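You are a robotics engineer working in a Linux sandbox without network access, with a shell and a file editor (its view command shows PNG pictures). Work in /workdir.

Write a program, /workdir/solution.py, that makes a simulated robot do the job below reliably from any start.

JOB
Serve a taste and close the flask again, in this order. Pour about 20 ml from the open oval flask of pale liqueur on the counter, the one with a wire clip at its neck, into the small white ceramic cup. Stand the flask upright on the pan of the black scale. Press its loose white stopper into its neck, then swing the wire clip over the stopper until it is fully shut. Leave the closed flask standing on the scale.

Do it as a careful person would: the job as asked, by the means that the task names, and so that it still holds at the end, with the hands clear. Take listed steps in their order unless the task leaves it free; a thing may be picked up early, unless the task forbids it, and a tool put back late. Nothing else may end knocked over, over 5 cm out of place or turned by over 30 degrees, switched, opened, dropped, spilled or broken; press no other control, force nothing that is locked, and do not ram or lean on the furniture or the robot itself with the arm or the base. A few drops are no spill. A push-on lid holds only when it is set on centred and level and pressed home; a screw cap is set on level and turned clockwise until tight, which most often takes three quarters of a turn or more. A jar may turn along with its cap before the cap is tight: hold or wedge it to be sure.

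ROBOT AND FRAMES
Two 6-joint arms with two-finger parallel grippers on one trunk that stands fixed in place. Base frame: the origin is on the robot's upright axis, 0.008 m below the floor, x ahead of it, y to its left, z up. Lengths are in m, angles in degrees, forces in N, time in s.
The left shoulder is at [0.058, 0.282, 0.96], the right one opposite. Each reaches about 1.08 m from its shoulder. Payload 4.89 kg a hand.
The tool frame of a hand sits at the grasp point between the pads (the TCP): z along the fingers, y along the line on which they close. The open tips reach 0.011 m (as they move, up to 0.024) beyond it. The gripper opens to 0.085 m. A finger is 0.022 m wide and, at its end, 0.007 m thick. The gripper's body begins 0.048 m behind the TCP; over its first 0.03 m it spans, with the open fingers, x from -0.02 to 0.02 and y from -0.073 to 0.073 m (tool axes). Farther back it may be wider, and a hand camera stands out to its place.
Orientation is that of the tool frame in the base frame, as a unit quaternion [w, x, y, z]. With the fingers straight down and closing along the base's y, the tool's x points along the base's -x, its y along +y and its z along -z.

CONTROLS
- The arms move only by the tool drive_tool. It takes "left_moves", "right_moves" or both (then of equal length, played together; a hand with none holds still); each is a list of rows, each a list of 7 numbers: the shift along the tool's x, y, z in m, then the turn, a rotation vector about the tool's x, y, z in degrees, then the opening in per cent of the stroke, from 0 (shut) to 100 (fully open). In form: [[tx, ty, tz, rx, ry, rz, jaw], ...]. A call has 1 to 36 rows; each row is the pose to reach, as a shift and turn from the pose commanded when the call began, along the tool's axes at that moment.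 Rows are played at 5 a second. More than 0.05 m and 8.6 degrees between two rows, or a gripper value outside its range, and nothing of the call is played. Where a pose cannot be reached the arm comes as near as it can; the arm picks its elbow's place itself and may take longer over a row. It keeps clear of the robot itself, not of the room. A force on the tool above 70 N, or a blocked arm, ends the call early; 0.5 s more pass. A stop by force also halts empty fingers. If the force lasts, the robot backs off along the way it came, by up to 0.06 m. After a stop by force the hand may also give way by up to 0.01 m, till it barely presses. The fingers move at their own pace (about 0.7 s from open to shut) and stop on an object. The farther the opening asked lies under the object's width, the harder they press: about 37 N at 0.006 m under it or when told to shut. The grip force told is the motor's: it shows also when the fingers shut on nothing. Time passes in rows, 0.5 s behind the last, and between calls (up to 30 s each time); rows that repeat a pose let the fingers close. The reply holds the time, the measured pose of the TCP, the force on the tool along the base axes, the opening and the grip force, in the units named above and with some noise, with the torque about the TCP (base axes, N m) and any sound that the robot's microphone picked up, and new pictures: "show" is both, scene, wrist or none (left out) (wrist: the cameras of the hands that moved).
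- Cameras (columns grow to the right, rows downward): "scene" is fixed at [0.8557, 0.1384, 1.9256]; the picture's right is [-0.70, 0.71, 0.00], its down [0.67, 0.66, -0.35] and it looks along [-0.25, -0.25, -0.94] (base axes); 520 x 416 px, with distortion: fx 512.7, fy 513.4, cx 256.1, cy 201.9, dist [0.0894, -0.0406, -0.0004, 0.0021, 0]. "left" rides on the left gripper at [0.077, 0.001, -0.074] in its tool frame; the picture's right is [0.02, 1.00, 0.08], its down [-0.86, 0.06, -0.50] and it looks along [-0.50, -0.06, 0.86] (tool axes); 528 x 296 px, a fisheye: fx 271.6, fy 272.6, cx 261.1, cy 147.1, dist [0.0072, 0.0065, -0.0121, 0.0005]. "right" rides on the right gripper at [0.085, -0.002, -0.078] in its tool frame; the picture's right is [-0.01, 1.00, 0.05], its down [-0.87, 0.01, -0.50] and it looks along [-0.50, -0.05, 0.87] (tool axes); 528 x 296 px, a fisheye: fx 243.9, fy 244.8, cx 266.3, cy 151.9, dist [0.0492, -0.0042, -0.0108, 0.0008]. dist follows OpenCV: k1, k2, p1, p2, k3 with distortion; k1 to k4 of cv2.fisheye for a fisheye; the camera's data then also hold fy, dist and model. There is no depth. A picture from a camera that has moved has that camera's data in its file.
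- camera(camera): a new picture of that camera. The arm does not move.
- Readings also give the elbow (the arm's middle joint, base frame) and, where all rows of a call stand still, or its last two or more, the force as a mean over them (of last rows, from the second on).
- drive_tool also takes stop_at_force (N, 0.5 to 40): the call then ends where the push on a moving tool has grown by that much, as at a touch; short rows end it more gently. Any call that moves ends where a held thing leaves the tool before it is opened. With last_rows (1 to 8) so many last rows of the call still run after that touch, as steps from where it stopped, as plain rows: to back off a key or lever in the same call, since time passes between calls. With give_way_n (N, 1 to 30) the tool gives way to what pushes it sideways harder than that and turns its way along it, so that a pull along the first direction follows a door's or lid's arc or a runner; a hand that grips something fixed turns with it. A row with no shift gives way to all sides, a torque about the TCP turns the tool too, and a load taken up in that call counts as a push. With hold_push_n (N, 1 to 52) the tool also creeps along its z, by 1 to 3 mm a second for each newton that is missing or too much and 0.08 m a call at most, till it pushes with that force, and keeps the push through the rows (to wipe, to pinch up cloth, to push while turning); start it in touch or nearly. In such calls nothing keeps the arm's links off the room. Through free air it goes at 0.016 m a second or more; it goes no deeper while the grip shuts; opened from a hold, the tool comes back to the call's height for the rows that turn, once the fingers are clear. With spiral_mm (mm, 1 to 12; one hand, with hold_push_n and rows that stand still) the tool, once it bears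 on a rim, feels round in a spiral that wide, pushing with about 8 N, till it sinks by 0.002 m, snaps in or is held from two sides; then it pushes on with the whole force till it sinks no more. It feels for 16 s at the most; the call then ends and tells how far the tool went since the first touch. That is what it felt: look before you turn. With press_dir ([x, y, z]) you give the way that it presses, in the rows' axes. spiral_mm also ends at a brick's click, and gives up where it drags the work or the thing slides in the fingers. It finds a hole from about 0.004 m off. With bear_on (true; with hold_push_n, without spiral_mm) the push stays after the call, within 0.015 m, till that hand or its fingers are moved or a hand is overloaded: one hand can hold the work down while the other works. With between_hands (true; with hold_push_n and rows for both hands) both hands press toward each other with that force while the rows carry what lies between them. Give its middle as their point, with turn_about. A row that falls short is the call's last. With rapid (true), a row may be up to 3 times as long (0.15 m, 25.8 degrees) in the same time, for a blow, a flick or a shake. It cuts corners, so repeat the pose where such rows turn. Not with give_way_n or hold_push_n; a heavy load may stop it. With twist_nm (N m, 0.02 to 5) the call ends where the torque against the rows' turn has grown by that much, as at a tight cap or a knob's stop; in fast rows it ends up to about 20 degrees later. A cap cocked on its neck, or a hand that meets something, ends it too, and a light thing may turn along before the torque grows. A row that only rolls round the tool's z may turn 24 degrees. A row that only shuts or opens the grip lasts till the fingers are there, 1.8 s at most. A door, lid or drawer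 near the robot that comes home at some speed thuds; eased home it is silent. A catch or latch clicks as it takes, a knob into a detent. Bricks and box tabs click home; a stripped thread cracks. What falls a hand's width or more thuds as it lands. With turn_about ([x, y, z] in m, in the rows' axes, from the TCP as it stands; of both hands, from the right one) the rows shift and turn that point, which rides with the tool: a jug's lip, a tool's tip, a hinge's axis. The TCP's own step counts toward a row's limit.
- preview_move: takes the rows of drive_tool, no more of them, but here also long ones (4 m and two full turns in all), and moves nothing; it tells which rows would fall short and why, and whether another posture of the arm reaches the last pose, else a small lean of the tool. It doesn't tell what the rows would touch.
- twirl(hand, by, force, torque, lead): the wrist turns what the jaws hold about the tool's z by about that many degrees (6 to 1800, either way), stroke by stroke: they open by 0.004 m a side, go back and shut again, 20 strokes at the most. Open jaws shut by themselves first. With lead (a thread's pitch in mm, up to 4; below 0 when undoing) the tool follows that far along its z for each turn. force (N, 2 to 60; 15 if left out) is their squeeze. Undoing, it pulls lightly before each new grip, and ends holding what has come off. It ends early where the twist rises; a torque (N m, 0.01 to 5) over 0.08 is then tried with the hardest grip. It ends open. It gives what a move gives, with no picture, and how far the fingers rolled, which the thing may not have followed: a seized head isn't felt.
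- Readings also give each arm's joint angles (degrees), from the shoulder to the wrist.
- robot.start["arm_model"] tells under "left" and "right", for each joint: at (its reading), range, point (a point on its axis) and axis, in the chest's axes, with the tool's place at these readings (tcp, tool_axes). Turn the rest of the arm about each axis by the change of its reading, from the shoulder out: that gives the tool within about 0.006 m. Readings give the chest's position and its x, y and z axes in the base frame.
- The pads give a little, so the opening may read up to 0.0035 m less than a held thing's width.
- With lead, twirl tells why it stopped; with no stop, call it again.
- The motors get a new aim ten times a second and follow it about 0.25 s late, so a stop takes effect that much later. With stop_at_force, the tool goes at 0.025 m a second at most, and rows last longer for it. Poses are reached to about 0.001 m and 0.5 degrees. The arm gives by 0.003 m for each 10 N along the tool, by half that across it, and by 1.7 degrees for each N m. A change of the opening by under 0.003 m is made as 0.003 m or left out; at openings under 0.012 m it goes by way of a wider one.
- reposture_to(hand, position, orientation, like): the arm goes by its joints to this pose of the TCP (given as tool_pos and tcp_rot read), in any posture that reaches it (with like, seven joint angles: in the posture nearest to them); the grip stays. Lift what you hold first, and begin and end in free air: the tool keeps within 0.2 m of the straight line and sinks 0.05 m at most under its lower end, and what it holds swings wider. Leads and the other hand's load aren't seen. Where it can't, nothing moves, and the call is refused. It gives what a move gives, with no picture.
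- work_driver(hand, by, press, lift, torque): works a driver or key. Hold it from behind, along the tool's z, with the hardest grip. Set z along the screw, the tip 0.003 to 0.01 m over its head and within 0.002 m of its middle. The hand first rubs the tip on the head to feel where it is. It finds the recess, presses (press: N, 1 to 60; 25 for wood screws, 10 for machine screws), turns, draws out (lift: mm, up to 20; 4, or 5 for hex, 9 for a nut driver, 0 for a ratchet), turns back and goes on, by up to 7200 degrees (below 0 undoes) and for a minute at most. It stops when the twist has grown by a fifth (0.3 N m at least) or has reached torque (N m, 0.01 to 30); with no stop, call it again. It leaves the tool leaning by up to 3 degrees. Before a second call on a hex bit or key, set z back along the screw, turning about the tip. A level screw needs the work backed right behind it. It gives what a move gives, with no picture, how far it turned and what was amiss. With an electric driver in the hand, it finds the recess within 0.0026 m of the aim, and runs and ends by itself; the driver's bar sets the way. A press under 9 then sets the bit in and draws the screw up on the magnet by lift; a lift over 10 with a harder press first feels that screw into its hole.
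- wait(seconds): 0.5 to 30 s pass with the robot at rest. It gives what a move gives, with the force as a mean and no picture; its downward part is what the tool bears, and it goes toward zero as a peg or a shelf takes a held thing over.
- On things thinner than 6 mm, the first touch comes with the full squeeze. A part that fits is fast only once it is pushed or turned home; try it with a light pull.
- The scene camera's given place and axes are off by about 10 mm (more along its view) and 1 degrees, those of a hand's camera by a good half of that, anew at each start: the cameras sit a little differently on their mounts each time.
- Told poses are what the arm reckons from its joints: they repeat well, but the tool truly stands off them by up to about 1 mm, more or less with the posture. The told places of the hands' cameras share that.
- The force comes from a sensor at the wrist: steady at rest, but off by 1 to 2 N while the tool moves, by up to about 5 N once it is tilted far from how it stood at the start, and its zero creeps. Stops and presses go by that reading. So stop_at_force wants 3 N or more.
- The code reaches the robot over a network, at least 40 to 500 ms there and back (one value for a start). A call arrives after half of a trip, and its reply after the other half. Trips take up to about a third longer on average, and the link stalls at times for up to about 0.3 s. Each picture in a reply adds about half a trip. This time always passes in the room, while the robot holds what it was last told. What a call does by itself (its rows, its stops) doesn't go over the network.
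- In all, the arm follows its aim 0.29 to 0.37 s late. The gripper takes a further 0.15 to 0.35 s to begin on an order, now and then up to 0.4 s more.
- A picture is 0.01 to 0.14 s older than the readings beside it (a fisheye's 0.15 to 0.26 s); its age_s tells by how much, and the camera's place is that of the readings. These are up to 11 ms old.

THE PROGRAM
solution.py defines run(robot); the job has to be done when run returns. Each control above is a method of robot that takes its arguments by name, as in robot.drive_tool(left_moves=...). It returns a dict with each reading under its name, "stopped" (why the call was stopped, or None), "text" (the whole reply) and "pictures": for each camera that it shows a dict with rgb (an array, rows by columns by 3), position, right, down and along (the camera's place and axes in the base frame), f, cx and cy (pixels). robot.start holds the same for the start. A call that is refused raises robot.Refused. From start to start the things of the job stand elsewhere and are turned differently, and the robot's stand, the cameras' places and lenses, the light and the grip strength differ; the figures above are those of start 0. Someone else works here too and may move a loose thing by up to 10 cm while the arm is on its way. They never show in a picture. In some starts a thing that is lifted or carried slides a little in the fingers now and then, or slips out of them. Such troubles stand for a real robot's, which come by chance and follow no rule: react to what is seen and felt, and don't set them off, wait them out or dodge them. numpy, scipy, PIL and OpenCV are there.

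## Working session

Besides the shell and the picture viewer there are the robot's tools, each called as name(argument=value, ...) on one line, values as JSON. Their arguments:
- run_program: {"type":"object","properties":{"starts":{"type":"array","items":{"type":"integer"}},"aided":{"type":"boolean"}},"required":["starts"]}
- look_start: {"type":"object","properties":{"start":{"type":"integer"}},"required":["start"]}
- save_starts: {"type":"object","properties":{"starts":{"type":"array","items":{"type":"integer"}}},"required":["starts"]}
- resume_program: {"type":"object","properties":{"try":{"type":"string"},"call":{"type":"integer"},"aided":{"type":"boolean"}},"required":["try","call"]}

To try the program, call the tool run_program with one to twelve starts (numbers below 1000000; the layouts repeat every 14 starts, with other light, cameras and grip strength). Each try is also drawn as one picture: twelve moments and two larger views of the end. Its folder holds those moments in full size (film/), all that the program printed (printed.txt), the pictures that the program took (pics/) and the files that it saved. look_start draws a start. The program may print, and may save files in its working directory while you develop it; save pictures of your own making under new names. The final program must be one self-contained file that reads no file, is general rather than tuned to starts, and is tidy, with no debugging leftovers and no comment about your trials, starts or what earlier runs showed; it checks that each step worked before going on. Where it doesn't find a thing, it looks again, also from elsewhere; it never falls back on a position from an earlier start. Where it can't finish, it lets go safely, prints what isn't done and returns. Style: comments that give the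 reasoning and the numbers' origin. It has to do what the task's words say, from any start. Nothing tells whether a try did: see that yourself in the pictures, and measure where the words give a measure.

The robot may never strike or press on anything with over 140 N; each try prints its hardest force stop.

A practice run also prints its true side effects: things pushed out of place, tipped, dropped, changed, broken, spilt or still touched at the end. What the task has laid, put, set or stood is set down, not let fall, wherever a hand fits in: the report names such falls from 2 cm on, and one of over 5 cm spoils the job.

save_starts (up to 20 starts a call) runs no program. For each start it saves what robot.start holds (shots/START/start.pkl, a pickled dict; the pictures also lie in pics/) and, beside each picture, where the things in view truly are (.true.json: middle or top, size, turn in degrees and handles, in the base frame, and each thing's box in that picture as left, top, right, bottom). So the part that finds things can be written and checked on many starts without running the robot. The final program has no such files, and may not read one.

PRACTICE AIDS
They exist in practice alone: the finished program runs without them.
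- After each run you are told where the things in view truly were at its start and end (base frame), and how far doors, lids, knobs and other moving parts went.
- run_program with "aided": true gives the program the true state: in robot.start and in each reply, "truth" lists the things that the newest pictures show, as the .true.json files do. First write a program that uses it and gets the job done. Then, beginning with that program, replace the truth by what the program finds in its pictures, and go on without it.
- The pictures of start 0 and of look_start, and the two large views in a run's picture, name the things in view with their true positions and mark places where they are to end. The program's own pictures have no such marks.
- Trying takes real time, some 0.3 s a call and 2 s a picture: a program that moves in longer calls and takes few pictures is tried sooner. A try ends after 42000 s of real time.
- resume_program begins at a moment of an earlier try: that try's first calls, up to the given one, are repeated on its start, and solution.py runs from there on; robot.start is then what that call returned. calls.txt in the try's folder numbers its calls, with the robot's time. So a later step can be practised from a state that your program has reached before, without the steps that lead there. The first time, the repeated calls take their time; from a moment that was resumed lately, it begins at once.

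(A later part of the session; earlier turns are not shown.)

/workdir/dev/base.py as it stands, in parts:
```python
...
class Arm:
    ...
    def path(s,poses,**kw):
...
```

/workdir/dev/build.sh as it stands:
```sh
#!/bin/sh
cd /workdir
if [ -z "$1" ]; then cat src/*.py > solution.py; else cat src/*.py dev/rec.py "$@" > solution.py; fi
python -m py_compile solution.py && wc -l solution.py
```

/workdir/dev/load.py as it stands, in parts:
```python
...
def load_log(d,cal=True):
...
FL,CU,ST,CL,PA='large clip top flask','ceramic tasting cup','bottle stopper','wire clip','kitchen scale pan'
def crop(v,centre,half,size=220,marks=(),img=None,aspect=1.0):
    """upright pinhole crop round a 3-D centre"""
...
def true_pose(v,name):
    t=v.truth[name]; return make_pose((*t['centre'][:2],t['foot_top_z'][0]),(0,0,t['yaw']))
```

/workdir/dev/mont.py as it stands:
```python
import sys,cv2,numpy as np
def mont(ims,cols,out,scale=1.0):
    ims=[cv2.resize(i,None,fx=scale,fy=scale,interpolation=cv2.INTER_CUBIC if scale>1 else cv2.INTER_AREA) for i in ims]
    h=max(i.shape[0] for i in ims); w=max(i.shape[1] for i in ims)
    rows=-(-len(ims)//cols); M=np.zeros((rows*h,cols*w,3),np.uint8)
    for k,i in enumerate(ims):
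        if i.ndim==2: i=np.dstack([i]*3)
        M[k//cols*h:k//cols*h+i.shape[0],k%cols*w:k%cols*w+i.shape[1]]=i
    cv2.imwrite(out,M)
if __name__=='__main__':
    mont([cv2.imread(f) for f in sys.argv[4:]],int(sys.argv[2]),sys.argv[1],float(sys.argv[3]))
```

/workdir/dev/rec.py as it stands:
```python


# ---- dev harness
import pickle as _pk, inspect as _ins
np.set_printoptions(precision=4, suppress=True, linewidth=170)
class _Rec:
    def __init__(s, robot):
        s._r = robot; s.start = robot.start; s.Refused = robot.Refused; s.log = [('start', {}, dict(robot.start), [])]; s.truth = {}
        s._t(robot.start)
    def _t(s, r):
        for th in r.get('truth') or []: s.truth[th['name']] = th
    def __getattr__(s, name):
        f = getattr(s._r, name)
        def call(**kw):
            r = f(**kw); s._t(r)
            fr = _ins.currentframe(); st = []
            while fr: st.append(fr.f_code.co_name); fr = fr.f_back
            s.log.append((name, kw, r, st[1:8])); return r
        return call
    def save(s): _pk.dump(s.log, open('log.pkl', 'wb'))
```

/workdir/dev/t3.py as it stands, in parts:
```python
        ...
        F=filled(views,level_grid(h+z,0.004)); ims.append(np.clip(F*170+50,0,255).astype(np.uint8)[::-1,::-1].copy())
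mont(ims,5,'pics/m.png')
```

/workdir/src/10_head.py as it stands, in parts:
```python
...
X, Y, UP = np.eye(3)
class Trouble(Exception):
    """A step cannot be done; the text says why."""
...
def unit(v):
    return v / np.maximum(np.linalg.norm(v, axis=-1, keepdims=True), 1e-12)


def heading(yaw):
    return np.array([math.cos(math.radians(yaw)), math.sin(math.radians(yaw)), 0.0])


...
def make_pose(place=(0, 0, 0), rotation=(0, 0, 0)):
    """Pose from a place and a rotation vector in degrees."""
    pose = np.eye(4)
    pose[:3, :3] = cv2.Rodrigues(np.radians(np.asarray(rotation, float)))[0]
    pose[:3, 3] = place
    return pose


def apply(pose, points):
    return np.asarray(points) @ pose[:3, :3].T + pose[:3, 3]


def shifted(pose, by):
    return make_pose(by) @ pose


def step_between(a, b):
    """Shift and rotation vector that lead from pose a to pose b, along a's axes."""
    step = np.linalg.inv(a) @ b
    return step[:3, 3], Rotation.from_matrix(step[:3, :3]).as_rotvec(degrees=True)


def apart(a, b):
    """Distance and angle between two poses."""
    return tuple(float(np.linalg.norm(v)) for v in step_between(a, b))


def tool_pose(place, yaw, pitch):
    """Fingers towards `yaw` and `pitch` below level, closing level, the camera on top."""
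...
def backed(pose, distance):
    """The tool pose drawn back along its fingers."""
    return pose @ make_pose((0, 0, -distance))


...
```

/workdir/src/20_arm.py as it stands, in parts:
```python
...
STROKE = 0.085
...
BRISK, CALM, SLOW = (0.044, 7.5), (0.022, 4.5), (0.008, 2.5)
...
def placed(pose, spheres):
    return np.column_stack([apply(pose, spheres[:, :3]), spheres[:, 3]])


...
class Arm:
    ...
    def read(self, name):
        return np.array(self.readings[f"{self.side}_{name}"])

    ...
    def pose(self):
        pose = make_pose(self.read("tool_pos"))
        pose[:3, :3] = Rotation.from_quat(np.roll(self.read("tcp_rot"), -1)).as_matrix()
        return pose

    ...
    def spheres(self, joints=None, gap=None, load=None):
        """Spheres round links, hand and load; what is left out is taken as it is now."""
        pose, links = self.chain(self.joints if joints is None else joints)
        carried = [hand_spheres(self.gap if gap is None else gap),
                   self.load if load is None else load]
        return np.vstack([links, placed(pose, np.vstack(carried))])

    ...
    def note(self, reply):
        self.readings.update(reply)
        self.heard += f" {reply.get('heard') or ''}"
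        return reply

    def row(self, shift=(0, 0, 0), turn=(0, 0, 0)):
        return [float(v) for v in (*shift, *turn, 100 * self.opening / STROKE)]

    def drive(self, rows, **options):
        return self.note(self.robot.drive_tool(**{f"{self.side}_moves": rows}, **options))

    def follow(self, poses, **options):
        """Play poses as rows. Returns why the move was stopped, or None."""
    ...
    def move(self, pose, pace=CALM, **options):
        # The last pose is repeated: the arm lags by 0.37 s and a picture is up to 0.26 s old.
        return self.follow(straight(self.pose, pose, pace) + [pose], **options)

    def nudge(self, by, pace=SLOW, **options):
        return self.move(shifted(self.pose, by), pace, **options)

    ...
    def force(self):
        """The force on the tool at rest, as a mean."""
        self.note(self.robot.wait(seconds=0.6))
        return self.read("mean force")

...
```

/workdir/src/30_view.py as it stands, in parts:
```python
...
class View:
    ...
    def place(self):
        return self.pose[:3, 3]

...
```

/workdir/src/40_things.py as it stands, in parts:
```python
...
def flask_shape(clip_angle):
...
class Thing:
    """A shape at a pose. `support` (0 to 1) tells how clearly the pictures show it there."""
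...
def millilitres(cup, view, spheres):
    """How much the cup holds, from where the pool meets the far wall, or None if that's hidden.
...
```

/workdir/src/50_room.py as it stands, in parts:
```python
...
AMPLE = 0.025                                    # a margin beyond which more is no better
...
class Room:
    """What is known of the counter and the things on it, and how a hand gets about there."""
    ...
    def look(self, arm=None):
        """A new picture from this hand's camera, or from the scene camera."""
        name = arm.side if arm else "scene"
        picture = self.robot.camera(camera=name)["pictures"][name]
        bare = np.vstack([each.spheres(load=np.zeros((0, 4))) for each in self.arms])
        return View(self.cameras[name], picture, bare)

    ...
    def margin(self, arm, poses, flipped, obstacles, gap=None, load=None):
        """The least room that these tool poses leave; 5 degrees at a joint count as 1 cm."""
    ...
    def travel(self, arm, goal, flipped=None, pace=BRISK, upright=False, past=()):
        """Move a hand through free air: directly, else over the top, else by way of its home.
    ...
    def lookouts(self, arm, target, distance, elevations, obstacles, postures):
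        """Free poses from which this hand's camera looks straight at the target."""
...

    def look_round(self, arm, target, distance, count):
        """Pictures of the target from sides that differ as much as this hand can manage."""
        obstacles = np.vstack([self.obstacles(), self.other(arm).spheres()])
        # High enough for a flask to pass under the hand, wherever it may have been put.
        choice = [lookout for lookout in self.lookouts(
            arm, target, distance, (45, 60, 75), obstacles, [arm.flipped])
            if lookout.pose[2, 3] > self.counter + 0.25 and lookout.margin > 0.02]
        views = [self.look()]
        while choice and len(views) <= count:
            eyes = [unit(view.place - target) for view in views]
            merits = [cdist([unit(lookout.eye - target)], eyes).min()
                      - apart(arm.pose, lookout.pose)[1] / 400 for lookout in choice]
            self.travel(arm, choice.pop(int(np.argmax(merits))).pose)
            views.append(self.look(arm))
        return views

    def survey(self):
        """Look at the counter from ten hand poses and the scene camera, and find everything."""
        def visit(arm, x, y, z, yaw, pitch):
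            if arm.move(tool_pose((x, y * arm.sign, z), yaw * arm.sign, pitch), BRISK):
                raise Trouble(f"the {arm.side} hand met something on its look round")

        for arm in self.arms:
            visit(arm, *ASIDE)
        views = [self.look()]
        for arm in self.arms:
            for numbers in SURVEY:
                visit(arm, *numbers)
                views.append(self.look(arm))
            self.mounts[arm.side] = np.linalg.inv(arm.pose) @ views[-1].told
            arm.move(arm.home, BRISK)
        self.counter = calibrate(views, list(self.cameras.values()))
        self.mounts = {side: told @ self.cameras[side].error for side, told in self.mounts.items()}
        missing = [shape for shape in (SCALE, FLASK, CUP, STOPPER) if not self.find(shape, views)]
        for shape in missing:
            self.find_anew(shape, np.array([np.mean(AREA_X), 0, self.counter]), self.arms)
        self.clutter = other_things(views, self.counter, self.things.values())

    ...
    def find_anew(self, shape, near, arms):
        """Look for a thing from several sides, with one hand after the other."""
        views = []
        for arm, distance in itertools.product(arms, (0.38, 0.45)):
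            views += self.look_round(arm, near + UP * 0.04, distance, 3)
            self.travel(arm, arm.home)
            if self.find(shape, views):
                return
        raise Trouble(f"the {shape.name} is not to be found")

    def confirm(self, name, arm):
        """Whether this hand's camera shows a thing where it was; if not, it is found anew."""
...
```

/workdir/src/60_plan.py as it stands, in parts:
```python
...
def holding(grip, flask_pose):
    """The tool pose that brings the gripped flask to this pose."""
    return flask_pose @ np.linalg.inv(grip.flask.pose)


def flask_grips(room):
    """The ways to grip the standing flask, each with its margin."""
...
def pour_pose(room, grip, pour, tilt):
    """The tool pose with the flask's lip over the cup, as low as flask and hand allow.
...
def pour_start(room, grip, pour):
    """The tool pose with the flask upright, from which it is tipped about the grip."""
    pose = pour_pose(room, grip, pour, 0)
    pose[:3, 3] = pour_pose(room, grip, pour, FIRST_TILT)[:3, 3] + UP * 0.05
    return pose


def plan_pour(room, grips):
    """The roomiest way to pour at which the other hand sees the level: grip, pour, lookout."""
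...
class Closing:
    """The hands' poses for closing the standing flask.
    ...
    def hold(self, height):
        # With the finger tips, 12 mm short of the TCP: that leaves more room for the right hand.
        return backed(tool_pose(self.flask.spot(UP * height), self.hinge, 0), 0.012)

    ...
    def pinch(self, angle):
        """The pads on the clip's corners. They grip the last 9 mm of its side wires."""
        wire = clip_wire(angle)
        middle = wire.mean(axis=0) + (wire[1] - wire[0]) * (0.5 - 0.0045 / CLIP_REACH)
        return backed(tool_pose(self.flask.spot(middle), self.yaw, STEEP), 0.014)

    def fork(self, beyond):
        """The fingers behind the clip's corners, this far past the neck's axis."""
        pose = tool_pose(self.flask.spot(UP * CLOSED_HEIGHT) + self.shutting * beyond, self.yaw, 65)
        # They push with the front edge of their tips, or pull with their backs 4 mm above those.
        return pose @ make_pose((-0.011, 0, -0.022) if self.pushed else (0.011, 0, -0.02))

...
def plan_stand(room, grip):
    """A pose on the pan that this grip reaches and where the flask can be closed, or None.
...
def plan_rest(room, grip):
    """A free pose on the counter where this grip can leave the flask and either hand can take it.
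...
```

```bash
cd /workdir && python - <<'E'
s=open('src/50_room.py').read()
a=s.index('    def look_round'); b=s.index('    def survey')
s=s[:a]+'''    def look_round(self, arm, target, count):
        """Pictures of the target from sides that differ as much as this hand can manage."""
        obstacles = np.vstack([self.obstacles(), self.other(arm).spheres()])
        # High enough for the flask to pass under the hand, wherever it may have been put.
        choice = [lookout for distance in (0.34, 0.44) for lookout in self.lookouts(
            arm, target, distance, (45, 65), obstacles, [arm.flipped])
            if lookout.pose[2, 3] > self.counter + 0.26 and lookout.margin > 0.02]
        views = [self.look()]
        while choice and len(views) <= count:
            eyes = [unit(view.place - target) for view in views]
            merits = [cdist([unit(each.eye - target)], eyes).min() - 2 * math.dist(each.eye, target)
                      - apart(arm.pose, each.pose)[1] / 400 for each in choice]
            self.travel(arm, choice.pop(int(np.argmax(merits))).pose)
            views.append(self.look(arm))
        return views

'''+s[b:]
s=s.replace('''        for arm, distance in itertools.product(arms, (0.38, 0.45)):
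            views += self.look_round(arm, near + UP * 0.04, distance, 3)
''','''        for arm, height in itertools.product(arms, (0.05, 0.12)):
            views += self.look_round(arm, near + UP * height, 4)
''')
open('src/50_room.py','w').write(s)
E
cat > src/70_job.py <<'E'
# ------------------------------------------------------------------------------------- the job

TASTE = 20.0                                     # ml
NOTHING = np.zeros((0, 4))


class Job:
    """The steps. Each one checks its result, and can be begun again after a Trouble."""

    def __init__(self, robot):
        self.room = Room(robot)
        self.left, self.right = self.room.arms
        self.grip = None                         # on the flask, while it is carried
        self.stopper = None                      # in the right hand's frame, while it is carried
        self.taken = {}                          # what is carried, as it stood before

    # ---- the flask

    def take_flask(self, choose):
        """Lift the flask with the grip that `choose` picks from a list. If none suits it, the
        flask is first moved to a handier place."""
        for _ in range(5):
            grips = sorted(flask_grips(self.room), key=lambda pair: -pair[1])
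            if not grips:
                raise Trouble("no hand can grip the flask where it stands")
            grip = choose(grips)
            if self.lift_flask(grip or grips[0][0]):
                if grip:
                    return
                self.set_flask_down(plan_rest(self.room, self.grip))
        raise Trouble("the flask could not be gripped as needed")

    def lift_flask(self, grip):
        room, arm = self.room, grip.arm
        arm.grip(GRIP_OPENING)
        room.travel(arm, backed(holding(grip, room.things["flask"].pose), APPROACH), grip.flipped)
        for back in (APPROACH / 2, 0):
            if not room.confirm("flask", arm):
                return False
            arm.move(backed(holding(grip, room.things["flask"].pose), back))
        self.clasp(arm, FLASK_THICKNESS * grip.flask.size, "flask")
        self.grip, self.taken["flask"] = grip, room.things.pop("flask")
        arm.load = grip.flask.spheres()
        self.carry(shifted(arm.pose, UP * 0.04), SLOW)
        return True

    @staticmethod
    def clasp(arm, width, name):
        """Shut the fingers on a thing, the last bit from near by so as not to knock it."""
        arm.grip(width + 0.009)
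        if not -0.005 < arm.grip(0) - width < 0.003:         # the pads give by up to 3.5 mm
            arm.grip(width + 0.025)
            raise Trouble(f"the fingers didn't get hold of the {name}")

    def carry(self, pose, pace):
        stopped = self.grip.arm.move(pose, pace)
        if stopped:
            raise Trouble(f"carrying the flask ended early: {stopped}")

    def track_flask(self, views):
        """Note how the flask now sits between the pads, along which it can slide and turn."""
        tool = self.grip.arm.pose
        thought = self.grip.flask.at(tool @ self.grip.flask.pose)
        seen = fit(thought, views, (0.01, 0.001, 0.01, 0, 10, 0, 0))
        ends = (0 * UP, FLASK_HEIGHT * UP)
        off = np.linalg.norm(seen.spot(ends) - thought.spot(ends), axis=1).max()
        if seen.support > SIGNS["flask"].least and off > 0.003:
            self.grip = self.grip._replace(flask=seen.at(np.linalg.inv(tool) @ seen.pose))
            self.grip.arm.load = self.grip.flask.spheres()

    def set_flask_down(self, pose):
        room, arm = self.room, self.grip.arm
        other = room.other(arm)
        room.travel(other, other.home)
        room.travel(arm, shifted(holding(self.grip, pose), UP * 0.04), pace=CALM, upright=True)
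        self.track_flask(room.look_round(other, pose[:3, 3] + UP * 0.13, 2) + [room.look(arm)])
        tool = holding(self.grip, pose)
        self.carry(shifted(tool, UP * 0.015), SLOW)
        # Down at 5 mm a second till the surface has taken over the flask's weight of about 4 N.
        if not arm.follow([shifted(tool, UP * z) for z in np.arange(0.014, -0.015, -0.001)],
                          stop_at_force=4):
            raise Trouble("the flask met no surface to stand on")
        arm.grip(arm.gap + 0.006)                # it settles on its foot, still caged
        arm.grip(GRIP_OPENING)
        room.things["flask"], self.grip, arm.load = self.grip.flask.at(pose), None, NOTHING
        arm.move(backed(arm.pose, 0.08))
        stands = room.confirm("flask", other)
        for each in (other, arm):
            room.travel(each, each.home)
        if not stands:
            raise Trouble("the flask didn't stay where it was set down")

    # ---- pouring

    def pour(self):
        room = self.room

        def choose(grips):                       # if possible one that also reaches the pan
            plan = (plan_pour(room, [pair for pair in grips if plan_stand(room, pair[0]) is not None])
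                    or plan_pour(room, grips))
            return plan and plan[0]

        for _ in range(4):
            if not self.grip:
                self.take_flask(choose)
            plan = plan_pour(room, [(self.grip, AMPLE)])
            if not plan:
                self.set_flask_down(plan_rest(room, self.grip))
                continue
            (arm, _, _), pour, lookout = plan
            watcher = room.other(arm)
            # High at first, in case the cup is no longer where it was seen.
            room.travel(arm, shifted(pour_start(room, self.grip, pour), UP * 0.01), pace=CALM, upright=True)
            watcher.grip(STROKE)
            room.travel(watcher, lookout.pose, lookout.flipped)
            if room.confirm("cup", watcher):
                print(f"Poured about {self.fill_cup(pour, watcher):.0f} ml.")
                return
        raise Trouble("no way to pour was found")

    def read_cup(self, watcher):
        """Time and the cup's content. The same picture shows whether cup or flask has shifted."""
        room = self.room
        view = room.look(watcher)
        cup = fit(room.things["cup"], [view], (0.003, 0.003, 0, 0, 0, 0, 0))
        if cup.support < SIGNS["cup"].least:
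            raise Trouble("the cup is no longer under the flask")
        self.track_flask([view])
        volume = millilitres(cup, view, placed(self.grip.arm.pose, self.grip.arm.load))
        if volume is None:
            raise Trouble("the level in the cup can't be seen")
        return watcher.readings["time_s"], volume

    def fill_cup(self, pour, watcher):
        """Tip the flask bit by bit so that it runs thinly, and back when the cup has its share."""
        room, tilt = self.room, FIRST_TILT
        levels = [self.read_cup(watcher)] * 2
        try:
            while tilt < LAST_TILT:
                (then, before), (now, volume) = levels[-2:]
                flow = (volume - before) / (now - then) if before and now > then else 0.0
                # Half a look's time, the picture's age and the arm's lag pass till it stops.
                if volume + 1.5 * flow > TASTE - 0.5:
                    break
                if not volume:
                    tilt += 2 if tilt < 76 else 1.2
                elif flow > 1.8:
                    tilt -= 0.8
                elif flow < 0.6 and before:
                    tilt += 0.6
                self.carry(pour_pose(room, self.grip, pour, tilt), CALM)
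                levels.append(self.read_cup(watcher))
                print(tilt, levels[-1])  # DEBUG
        finally:
            # The lip stays over the cup till the last drop is in.
            self.grip.arm.follow([pour_pose(room, self.grip, pour, max(tilt - back, FIRST_TILT))
                                  for back in (3, 7, 11, 15, 19, 22, 24)])
            self.carry(pour_start(room, self.grip, pour), CALM)
        volume = self.read_cup(watcher)[1]
        if volume < TASTE - 2.5:
            raise Trouble(f"the cup holds only about {volume:.0f} ml")
        return volume

    # ---- onto the scale

    def stand(self):
        room = self.room

        def choose(grips):
            return next((grip for grip, _ in grips if plan_stand(room, grip) is not None), None)

        if self.grip and plan_stand(room, self.grip) is None:
            self.set_flask_down(plan_rest(room, self.grip))
        if not self.grip:
            flask = room.things["flask"]
            if self.on_pan() and Closing(room, flask).margin(room) > 0:
                return
            self.take_flask(choose)
        self.set_flask_down(plan_stand(room, self.grip))

    def on_pan(self):
        x, y, z = np.abs(step_between(self.room.pan, self.room.things["flask"].pose)[0])
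        return max(x, y) < 0.052 and z < 0.008   # the pan's half, less the foot's

    # ---- the stopper

    def take_stopper(self, yaw_at_flask):
        room, arm = self.room, self.right

        def grasp(yaw):
            spot = make_pose(room.things["stopper"].pose[:3, 3], UP * yaw)
            return spot @ tool_pose(STOPPER_GRIP, 0, STEEP)

        def merit(yaw):
            rooms = [room.margin(arm, [backed(grasp(yaw), back)], False, room.obstacles("stopper"))
                     for back in (0, 0.02, 0.04, 0.07)]
            return min(rooms) + np.mean(rooms) + heading(yaw) @ heading(yaw_at_flask) / 500

        arm.grip(0.044)
        for _ in range(4):
            yaw = max(range(0, 360, 10), key=merit)
            if merit(yaw) < 0:
                raise Trouble("the right hand has no room to take the stopper")
            room.travel(arm, backed(grasp(yaw), 0.07), flipped=False)
            if room.confirm("stopper", arm):
                arm.move(backed(grasp(yaw), 0.03))
                if room.confirm("stopper", arm):
                    break
        else:
            raise Trouble("the stopper doesn't stay in one place")
        arm.move(grasp(yaw), SLOW, stop_at_force=5)
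        self.clasp(arm, 2 * STOPPER_RADIUS, "stopper")
        stopper = self.taken["stopper"] = room.things.pop("stopper")
        self.stopper = stopper.at(np.linalg.inv(arm.pose) @ make_pose(stopper.pose[:3, 3], UP * yaw))
        arm.load = self.stopper.spheres()
        if arm.nudge(UP * 0.04):
            raise Trouble("the stopper slipped out")

    def steady_flask(self, height, width):
        """Hold the standing flask with the left hand, or it would tip under the right one's push."""
        room, arm = self.room, self.left
        arm.grip(0.06)
        room.travel(arm, backed(Closing(room, room.things["flask"]).hold(height), 0.08), flipped=True)
        if not room.confirm("flask", arm):
            raise Trouble("the flask was moved")
        arm.move(Closing(room, room.things["flask"]).hold(height))
        self.clasp(arm, width * room.things["flask"].size, "flask")

    def release_flask(self):
        self.left.grip(self.left.gap + 0.005)    # it settles on its foot, still caged
        self.left.grip(0.06)
        self.left.move(backed(self.left.pose, 0.08))

    def measure_flask(self, views):
        """Where the held flask is, to a millimetre; the grip may have leant it by a degree."""
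        flask = fit(self.room.things["flask"], views, (0.004, 0.004, 0, 1.5, 1.5, 4, 0))
        if flask.support < SIGNS["flask"].least:
            raise Trouble("the flask's neck can't be seen")
        return Closing(self.room, flask)

    def plug(self):
        room, arm = self.room, self.right
        self.stand()
        closing = Closing(room, room.things["flask"])
        if not self.stopper:
            self.take_stopper(closing.yaw)
        # From just short of the mouth, one picture shows both it and the stopper from above.
        short = UP * 0.03 - heading(closing.yaw) * 0.035
        room.travel(arm, shifted(closing.seat(self.stopper.pose), short), pace=CALM)
        self.steady_flask(BODY_HOLD, FLASK_THICKNESS)
        view = room.look(arm)
        closing = self.measure_flask([view, room.look(self.left)])
        seen = fit(self.stopper.at(arm.pose @ self.stopper.pose), [view], (0.006, 0, 0, 0, 0, 0, 0))
        print('stopper in hand', step_between(arm.pose @ self.stopper.pose, seen.pose)[0], seen.support, 'flask', closing.flask.support, closing.flask.spot(UP * 0.182), closing.flask.spot(UP * 0.091))  # DEBUG
        if seen.support > 0.15:
            self.stopper = seen.at(np.linalg.inv(arm.pose) @ seen.pose)
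        seat = closing.seat(self.stopper.pose)
        arm.move(shifted(seat, UP * 0.02), SLOW)
        arm.move(shifted(seat, UP * 0.002), SLOW, stop_at_force=3)
        arm.heard = ""
        reply = arm.drive([arm.row()] * 4, hold_push_n=25, spiral_mm=4, press_dir=(-seat[2, :3]).tolist())
        print(arm.heard, (arm.pose - seat)[:3, 3], arm.read("force"), [l for l in reply['text'].split('\n') if not l.startswith(('left_','right_','chest'))])  # DEBUG
        if "snap" not in arm.heard:
            arm.nudge(UP * 0.03)
            raise Trouble("the stopper didn't snap in")
        arm.grip(0.044)
        self.stopper, arm.load = None, NOTHING
        arm.move(shifted(seat, short), SLOW)

    # ---- the clip

    def clip_angle(self, views):
        """The clip's angle at which the flask's shape lies best on these pictures."""
        flask = self.room.things["flask"]

        def support(angle):
            return fit(Thing(flask_shape(angle), flask.pose, flask.size), views,
                       (0.001, 0.001, 0, 0, 0, 0, 0), rounds=(1,)).support

        rough = max(range(0, 100, 6), key=support)
        return max(range(max(0, rough - 4), rough + 5), key=support)

    def swing_clip(self, closing, angle):
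        """Pinch the clip by its corners and lead it up its arc till it bears on the stopper."""
        arm = self.right
        arm.grip(CLIP_WIDTH + 0.012)
        above = closing.pinch(angle)
        above[2, 3] = arm.pose[2, 3]
        arm.move(above)
        arm.move(closing.pinch(angle), SLOW, stop_at_force=5)
        free = arm.force()
        self.clasp(arm, CLIP_WIDTH * closing.flask.size, "clip")
        angles = np.linspace(angle, 6, math.ceil(angle / 8) + 1)
        for here, there in zip(angles, angles[1:]):
            step = (closing.pinch(there) - closing.pinch(here))[:3, 3]
            push = arm.read("force") - free
            print('swing', here, push @ unit(step), push, arm.gap)  # DEBUG
            if push @ unit(step) < -8 or np.linalg.norm(push) > 25:
                break
            # Yield across the arc by about as much as the two arms bend: 0.25 mm per newton.
            arm.nudge(step + 0.00025 * (push - unit(step) * (push @ unit(step))))
        arm.grip(CLIP_WIDTH + 0.012)
        arm.nudge(UP * 0.035)

    def press_clip(self, closing):
        """Press the clip over the stopper till it clicks, which takes up to 50 N. The left hand
        holds against that right under the stopper. Both arms bend, so both advance."""
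        left, right, way = self.left, self.right, closing.shutting
        right.grip(FORK_GAP * closing.flask.size)
        right.move(shifted(closing.fork(-0.02), UP * 0.03))
        right.move(closing.fork(-0.02), SLOW, stop_at_force=5)
        free = right.force()
        right.heard = ""
        right.move(closing.fork(-0.003), (0.002, 1), stop_at_force=3)

        def advance(steps):
            rows = {}
            for arm, sign in ((right, 1), (left, -1)):
                axes = arm.pose[:3, :3]
                # The push twists the left wrist and pads by 0.3 degrees a step; turn against it.
                turn = np.cross(way, UP) * 0.3 * (arm is left)
                rows[f"{arm.side}_moves"] = [arm.row(sign * 0.0015 * step * way @ axes, step * turn @ axes)
                                             for step in steps]
            return right.note(self.room.robot.drive_tool(**rows))["stopped"]

        done = 0
        while "click" not in right.heard and done < 26 and math.dist(right.read("force"), free) < 60:
            done += 1
            if advance([1, 1]):
                break
            print('press', done, (right.read("force") - free) @ way, right.read("force") - free, (right.pose - closing.fork(0))[:3, 3] @ way, left.gap)  # DEBUG
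        if done:
            advance(-np.arange(1, done + 1))
        right.nudge(-way * 0.008)
        right.nudge(UP * 0.04)
        return "click" in right.heard

    def shut_clip(self):
        room = self.room
        closing = Closing(room, room.things["flask"])
        if self.left.opening:                    # begun again: both hands are at home
            room.travel(self.right, shifted(closing.fork(0), UP * 0.05), flipped=False)
            self.steady_flask(BODY_HOLD, FLASK_THICKNESS)
        views = [room.look(self.right), room.look(self.left)]
        angle = self.clip_angle(views)
        print('clip angle', angle)  # DEBUG
        room.things["flask"].shape = flask_shape(angle)
        if angle > 15:
            self.swing_clip(self.measure_flask(views), angle)
        room.things["flask"].shape = flask_shape(5)
        self.release_flask()
        angle = self.clip_angle([room.look(self.left)])
        print('clip angle', angle)  # DEBUG
        if angle > 20:
            raise Trouble("the clip didn't stay up")
        self.steady_flask(LIP_HOLD, 2 * LIP_RADIUS)
        clicked = self.press_clip(self.measure_flask([room.look(self.right), room.look(self.left)]))
        self.release_flask()
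        angle = self.clip_angle([room.look(self.left)])
        print('clip angle', angle, clicked)  # DEBUG
        if not clicked and angle > 2:
            raise Trouble("the clip didn't click shut")

    def withdraw(self):
        for arm in (self.right, self.left):
            self.room.travel(arm, arm.home)


E
cat > dev/x_full.py <<'E'
import traceback
def run(robot):
    robot=_Rec(robot); job=Job(robot)
    try:
        for st in (job.room.survey,job.pour,job.stand,job.plug,job.shut_clip,job.withdraw):
            print('STEP',st.__name__,len(robot.log)); st()
            if st.__name__=='survey': _pk.dump(({k:c.__dict__ for k,c in job.room.cameras.items()},job.room.counter),open('cal.pkl','wb'))
    except Exception: print(traceback.format_exc()[-900:])
    finally: robot.save()
E
dev/build.sh dev/x_full.py
```

```text
1482 solution.py
```

run_program(starts=[0,5], aided=true)

```text
start 0: the program ran to its end; ended at 136 s after 97 calls; force stops 0; side effects: stock clip is still touched; picture: runs/018_start0/film.png
truly, at the start (base frame, m): large clip top flask middle [0.786, 0.139, 0.949], turned 13.0 degrees; ceramic tasting cup middle [0.643, 0.173, 0.887], turned -179.0 degrees; kitchen scale pan top [0.863, -0.131, 0.876], turned -88.0 degrees; wire clip middle [0.792, 0.114, 1.016], turned to 85.0 degrees (shut 0.0, open 85.0)
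truly, at the end (base frame, m): large clip top flask middle [0.643, 0.075, 0.992], turned 26.0 degrees; ceramic tasting cup middle [0.643, 0.173, 0.887], turned -179.0 degrees; kitchen scale pan top [0.863, -0.131, 0.876], turned -88.0 degrees; wire clip middle [0.654, 0.052, 1.059], turned to 85.0 degrees (shut 0.0, open 85.0); bottle stopper middle [0.789, 0.075, 0.867], turned -105.0 degrees; kitchen scale tare button middle [0.761, -0.19, 0.877], slid to -0.0 (shut 0.0, open 0.002); kitchen scale middle [0.845, -0.132, 0.867], turned -88.0 degrees; certificate card middle [0.964, 0.113, 0.858], its own corners [[0.92, 0.173, 0.858], [0.933, 0.046, 0.858], [1.008, 0.054, 0.858], [0.995, 0.181, 0.858]], 100% lying open; certificate card middle [0.939, 0.253, 0.858], its own corners [[0.906, 0.319, 0.858], [0.897, 0.192, 0.858], [0.973, 0.187, 0.858], [0.982, 0.313, 0.858]], 100% lying open; limoncello tasting bottle middle [0.85, 0.613, 0.969], turned -89.0 degrees; screw cap middle [0.85, 0.613, 1.072], turned -89.0 degrees
truly, parts that move: wire clip turns from 0 (shut) to 85 (open) degrees: 85 at the start, 85 to 85 on the way, 85 at the end; top base unit drawer slides from 0 (shut) to 475 (open) mm: 0 at the start, 0 to 0 on the way, 0 at the end; kitchen scale tare button slides from 0 (shut) to 2 (open) mm: -0 at the start, -0 to -0 on the way, -0 at the end; second top base unit drawer slides from 0 (shut) to 475 (open) mm: 0 at the start, 0 to 0 on the way, 0 at the end
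STEP survey 1
STEP pour 26
58 (98.5, 0.0)
60 (100.0, 0.0)
62 (101.2, 0.0)
64 (102.4, 0.0)
66 (103.7, 0.0)
68 (104.9, 0.0)
70 (106.2, 0.0)
72 (107.4, 0.0)
74 (108.6, 0.0)
76 (109.9, 0.0)
77.2 (111.1, 0.0)
78.4 (112.4, 0.0)
79.60000000000001 (113.6, 0.0)
80.80000000000001 (114.9, 0.0)
82.00000000000001 (116.1, 0.0)
83.20000000000002 (117.3, 0.0)
84.40000000000002 (118.6, 0.0)
85.60000000000002 (119.8, 0.0)
86.80000000000003 (121.1, 5.290623450146292)
86.80000000000003 (122.3, 9.614931843467742)
86.00000000000003 (123.5, 11.488246642165269)
86.00000000000003 (124.8, 12.580966436295196)
86.00000000000003 (126.0, 13.690022614768107)
86.00000000000003 (127.3, 13.690022614768107)
86.60000000000002 (128.5, 17.40874331315184)
Traceback (most recent call last):
  File "solution.py", line 1479, in run
    print('STEP',st.__name__,len(robot.log)); st()
                                              ~~^^
  File "solution.py", line 1202, in pour
    print(f"Poured about {self.fill_cup(pour, watcher):.0f} ml.")
                          ~~~~~~~~~~~~~^^^^^^^^^^^^^^^
  File "solution.py", line 1246, in fill_cup
    raise Trouble(f"the cup holds only about {volume:.0f} ml")
<run_path>.Trouble: the cup holds only about 17 ml

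start 5: the program ran to its end; ended at 377 s after 210 calls; force stops 0; side effects: none; picture: runs/018_start5/film.png
truly, at the start (base frame, m): large clip top flask middle [0.746, 0.111, 0.948], turned 113.0 degrees; ceramic tasting cup middle [0.712, 0.303, 0.886], turned 45.0 degrees; kitchen scale pan top [0.886, -0.159, 0.875], turned -70.0 degrees; wire clip middle [0.77, 0.121, 1.015], turned to 85.0 degrees (shut 0.0, open 85.0)
truly, at the end (base frame, m): large clip top flask middle [0.861, -0.139, 0.966], turned 146.0 degrees; ceramic tasting cup middle [0.712, 0.303, 0.886], turned 45.0 degrees; kitchen scale pan top [0.886, -0.159, 0.875], turned -70.0 degrees; wire clip middle [0.861, -0.139, 1.057], turned to 0.0 degrees (shut 0.0, open 85.0); bottle stopper middle [0.861, -0.139, 1.06], turned -50.0 degrees
truly, parts that move: wire clip turns from 0 (shut) to 85 (open) degrees: 85 at the start, -0 to 85 on the way, 0 at the end; top base unit drawer slides from 0 (shut) to 475 (open) mm: 0 at the start, 0 to 0 on the way, 0 at the end; kitchen scale tare button slides from 0 (shut) to 2 (open) mm: -0 at the start, -0 to -0 on the way, -0 at the end; second top base unit drawer slides from 0 (shut) to 475 (open) mm: 0 at the start, 0 to 0 on the way, 0 at the end; second base unit drawer slides from 0 (shut) to 475 (open) mm: 0 at the start, 0 to 0 on the way, 0 at the end
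06.8, 0.0)
68 (108.1, 0.0)
70 (109.4, 0.0)
72 (110.7, 0.0)
74 (112.0, 0.0)
76 (113.2, 0.0)
77.2 (114.5, 0.0)
78.4 (115.8, 0.0)
79.60000000000001 (117.1, 0.0)
80.80000000000001 (118.4, 0.0)
82.00000000000001 (119.7, 0.0)
83.20000000000002 (121.0, 0.0)
84.40000000000002 (122.2, 0.0)
85.60000000000002 (123.5, 2.9669822867281965)
85.60000000000002 (124.8, 7.792398297318537)
84.80000000000003 (126.1, 7.792398297318537)
85.40000000000002 (127.3, 8.308782773655889)
86.00000000000001 (128.6, 10.147442703328414)
86.00000000000001 (129.9, 13.41427067060776)
85.20000000000002 (131.1, 14.253955927927901)
85.20000000000002 (132.6, 14.253955927927901)
85.80000000000001 (133.8, 13.41427067060776)
86.4 (135.1, 0.0)
87.60000000000001 (136.4, 19.489023302593406)
87.60000000000001 (137.7, 21.310304106895583)
Poured about 25 ml.
STEP stand 106
STEP plug 124
stopper in hand [ 0.0008  0.     -0.    ] 0.49460241198539734 flask 0.3288571834564209 [ 0.8597 -0.1417  1.0566] [ 0.8587 -0.1405  0.9658]
 snap [-0.0006  0.0021 -0.0106] [-1.1  0.2  1.6] ['time_s: 290.4', "right joints allow a turn about the tool's z of: [40.0, -300.0]", 'the right tool went since the first touch: [-0.0005, 0.0017, -0.011]', 'heard: snap', 'stopped in row 4 (right hand): it sank and bears again, or is held from two sides; the commanded pose is now the measured one']
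STEP shut_clip 157
clip angle 83
swing 83.0 -0.08054242598193016 [-0.57  1.26  0.05] 0.0328
swing 76.0 -3.948369963036008 [ 1.63  1.36 -3.55] 0.0328
swing 69.0 -2.777667907874218 [ 0.93  1.86 -2.15] 0.0328
swing 62.0 -3.483443518105531 [ 0.33  1.56 -3.15] 0.0328
swing 55.0 -3.7614977233914395 [ 0.53  2.26 -3.05] 0.0328
swing 48.0 -3.791638474365789 [ 1.23  1.56 -3.35] 0.0328
swing 41.0 -4.261025909417891 [ 2.03  2.96 -2.35] 0.0328
swing 34.0 -5.250603376198562 [ 3.33  3.26 -2.65] 0.0328
swing 27.0 -5.4266286713870455 [ 2.33  3.86 -3.15] 0.0328
swing 20.0 -5.608205083194205 [ 2.23  4.46 -2.85] 0.0328
swing 13.0 -5.581707270236982 [ 2.63  4.46 -2.55] 0.0328
clip angle 5
press 1 -3.708884745571539 [ 1.81  3.25 -0.29] -0.00614743196998335 0.0224
press 2 -7.227561603990187 [5.01 5.35 1.21] -0.005981632220438269 0.0224
press 3 -9.393528435368717 [5.31 7.75 1.01] -0.005121917238995044 0.0224
press 4 -12.304272878788668 [7.41 9.85 1.81] -0.004428882847704548 0.0224
press 5 -15.27204558660569 [ 9.01 12.35  2.41] -0.0036814627138400686 0.0224
press 6 -14.94044608751549 [ 8.41 12.35  3.21] -0.002794554861109863 0.0224
clip angle 0 True
STEP withdraw 209
```

View /workdir/runs/018_start5/film.png

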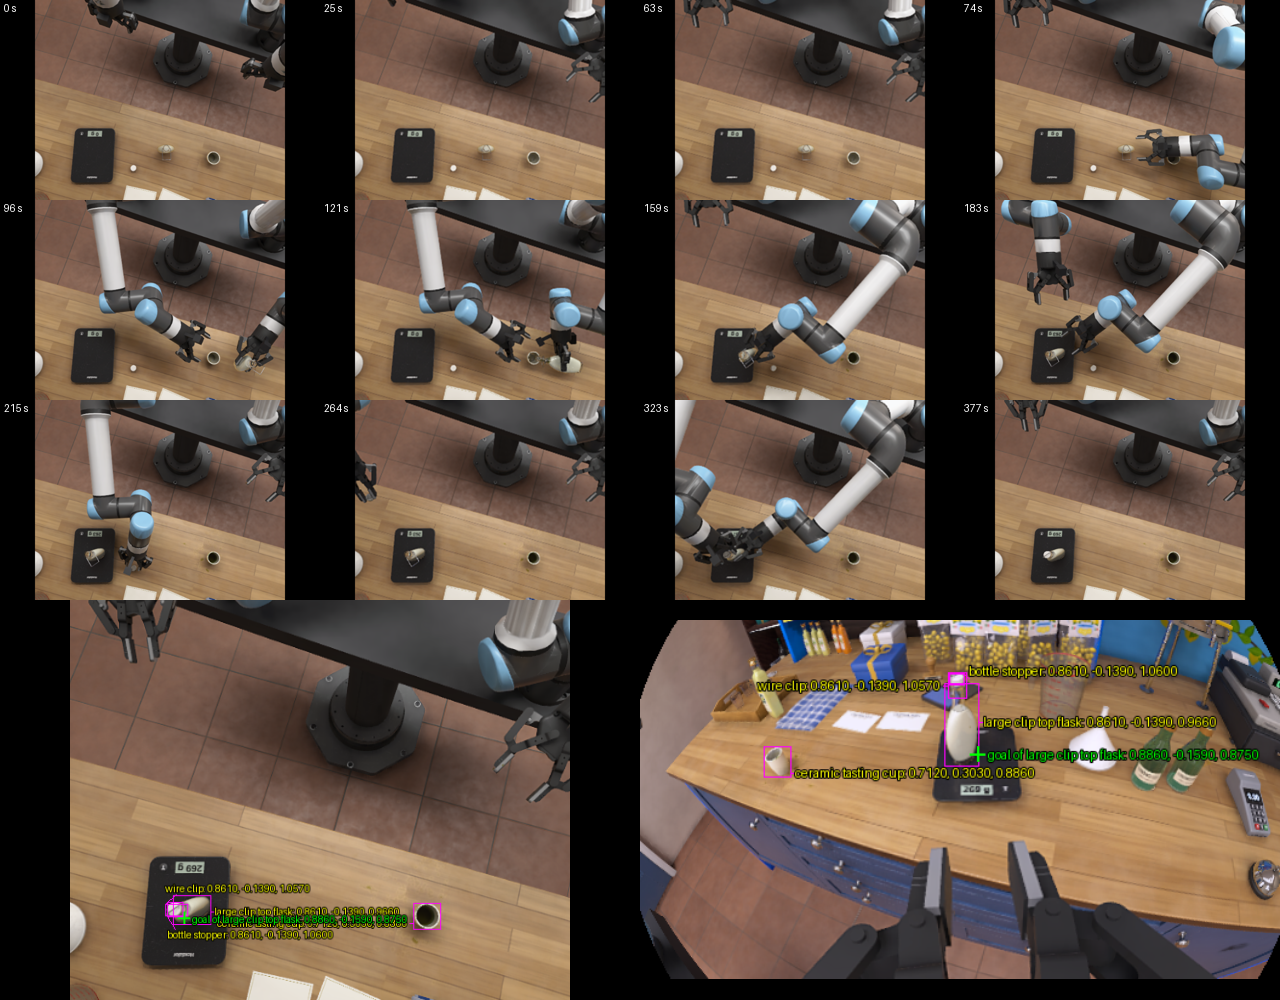

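```bash
cd /workdir && cat > dev/t_pour.py <<'E'
import sys; sys.path.insert(0,'dev')
from load import *
ims=[]; N=int(os.environ.get('N',14))
for d in sys.argv[1:]:
    views,cams,h,truth,log=load_log(d)
    V=[v for v in views if 'read_cup' in v.st]
    for v in V[-N:]:
        P=true_pose(v,CU); P[2,3]=h; T=fit(Thing(CUP,P),[v],(0.004,0.004,0,0,0,0,0))
        im=crop(v,T.spot([0,0,0.045]),0.04,200); ml=millilitres(T,v,np.zeros((0,4))); cv2.putText(im,'%.1f'%(-1 if ml is None else ml),(5,20),0,0.7,(0,0,255),2); ims.append(im)
mont(ims,7,'pics/m.png')
E
python dev/t_pour.py runs/018_start0 runs/018_start5
```

```text
(no output)
```

View /workdir/pics/m.png

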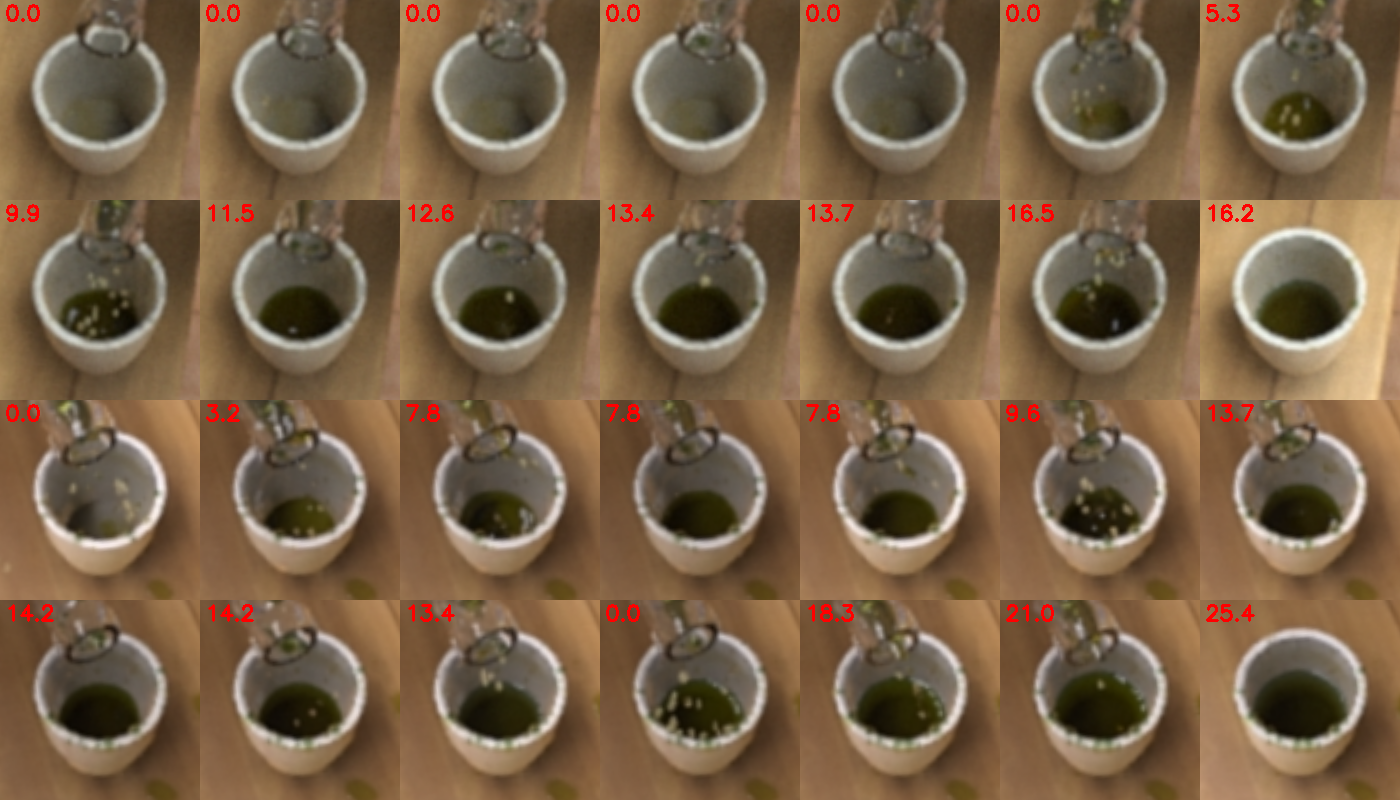

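```bash
cd /workdir && cat > dev/t7.py <<'E'
import sys; sys.path.insert(0,'dev')
from load import *
ims=[]
for d,ks in (('runs/018_start5',(10,13,14,15,16,17,18,-1)),('runs/018_start0',(18,-1))):
    views,cams,h,truth,log=load_log(d)
    V=[v for v in views if 'read_cup' in v.st]
    for k in ks:
        v=V[k]; im=crop(v,apply(true_pose(v,CU),[0,0,0.03]),0.085 if k>0 else 0.15,340); cv2.putText(im,'%d'%k,(5,20),0,0.7,(0,0,255),2); ims.append(im)
    print([(k,r.get('heard')) for k,(n,kw,r,st) in enumerate(log) if r.get('heard')])
mont(ims,5,'pics/m.png')
E
python dev/t7.py
```

```text
[(154, 'snap'), (201, 'click')]
[]
```

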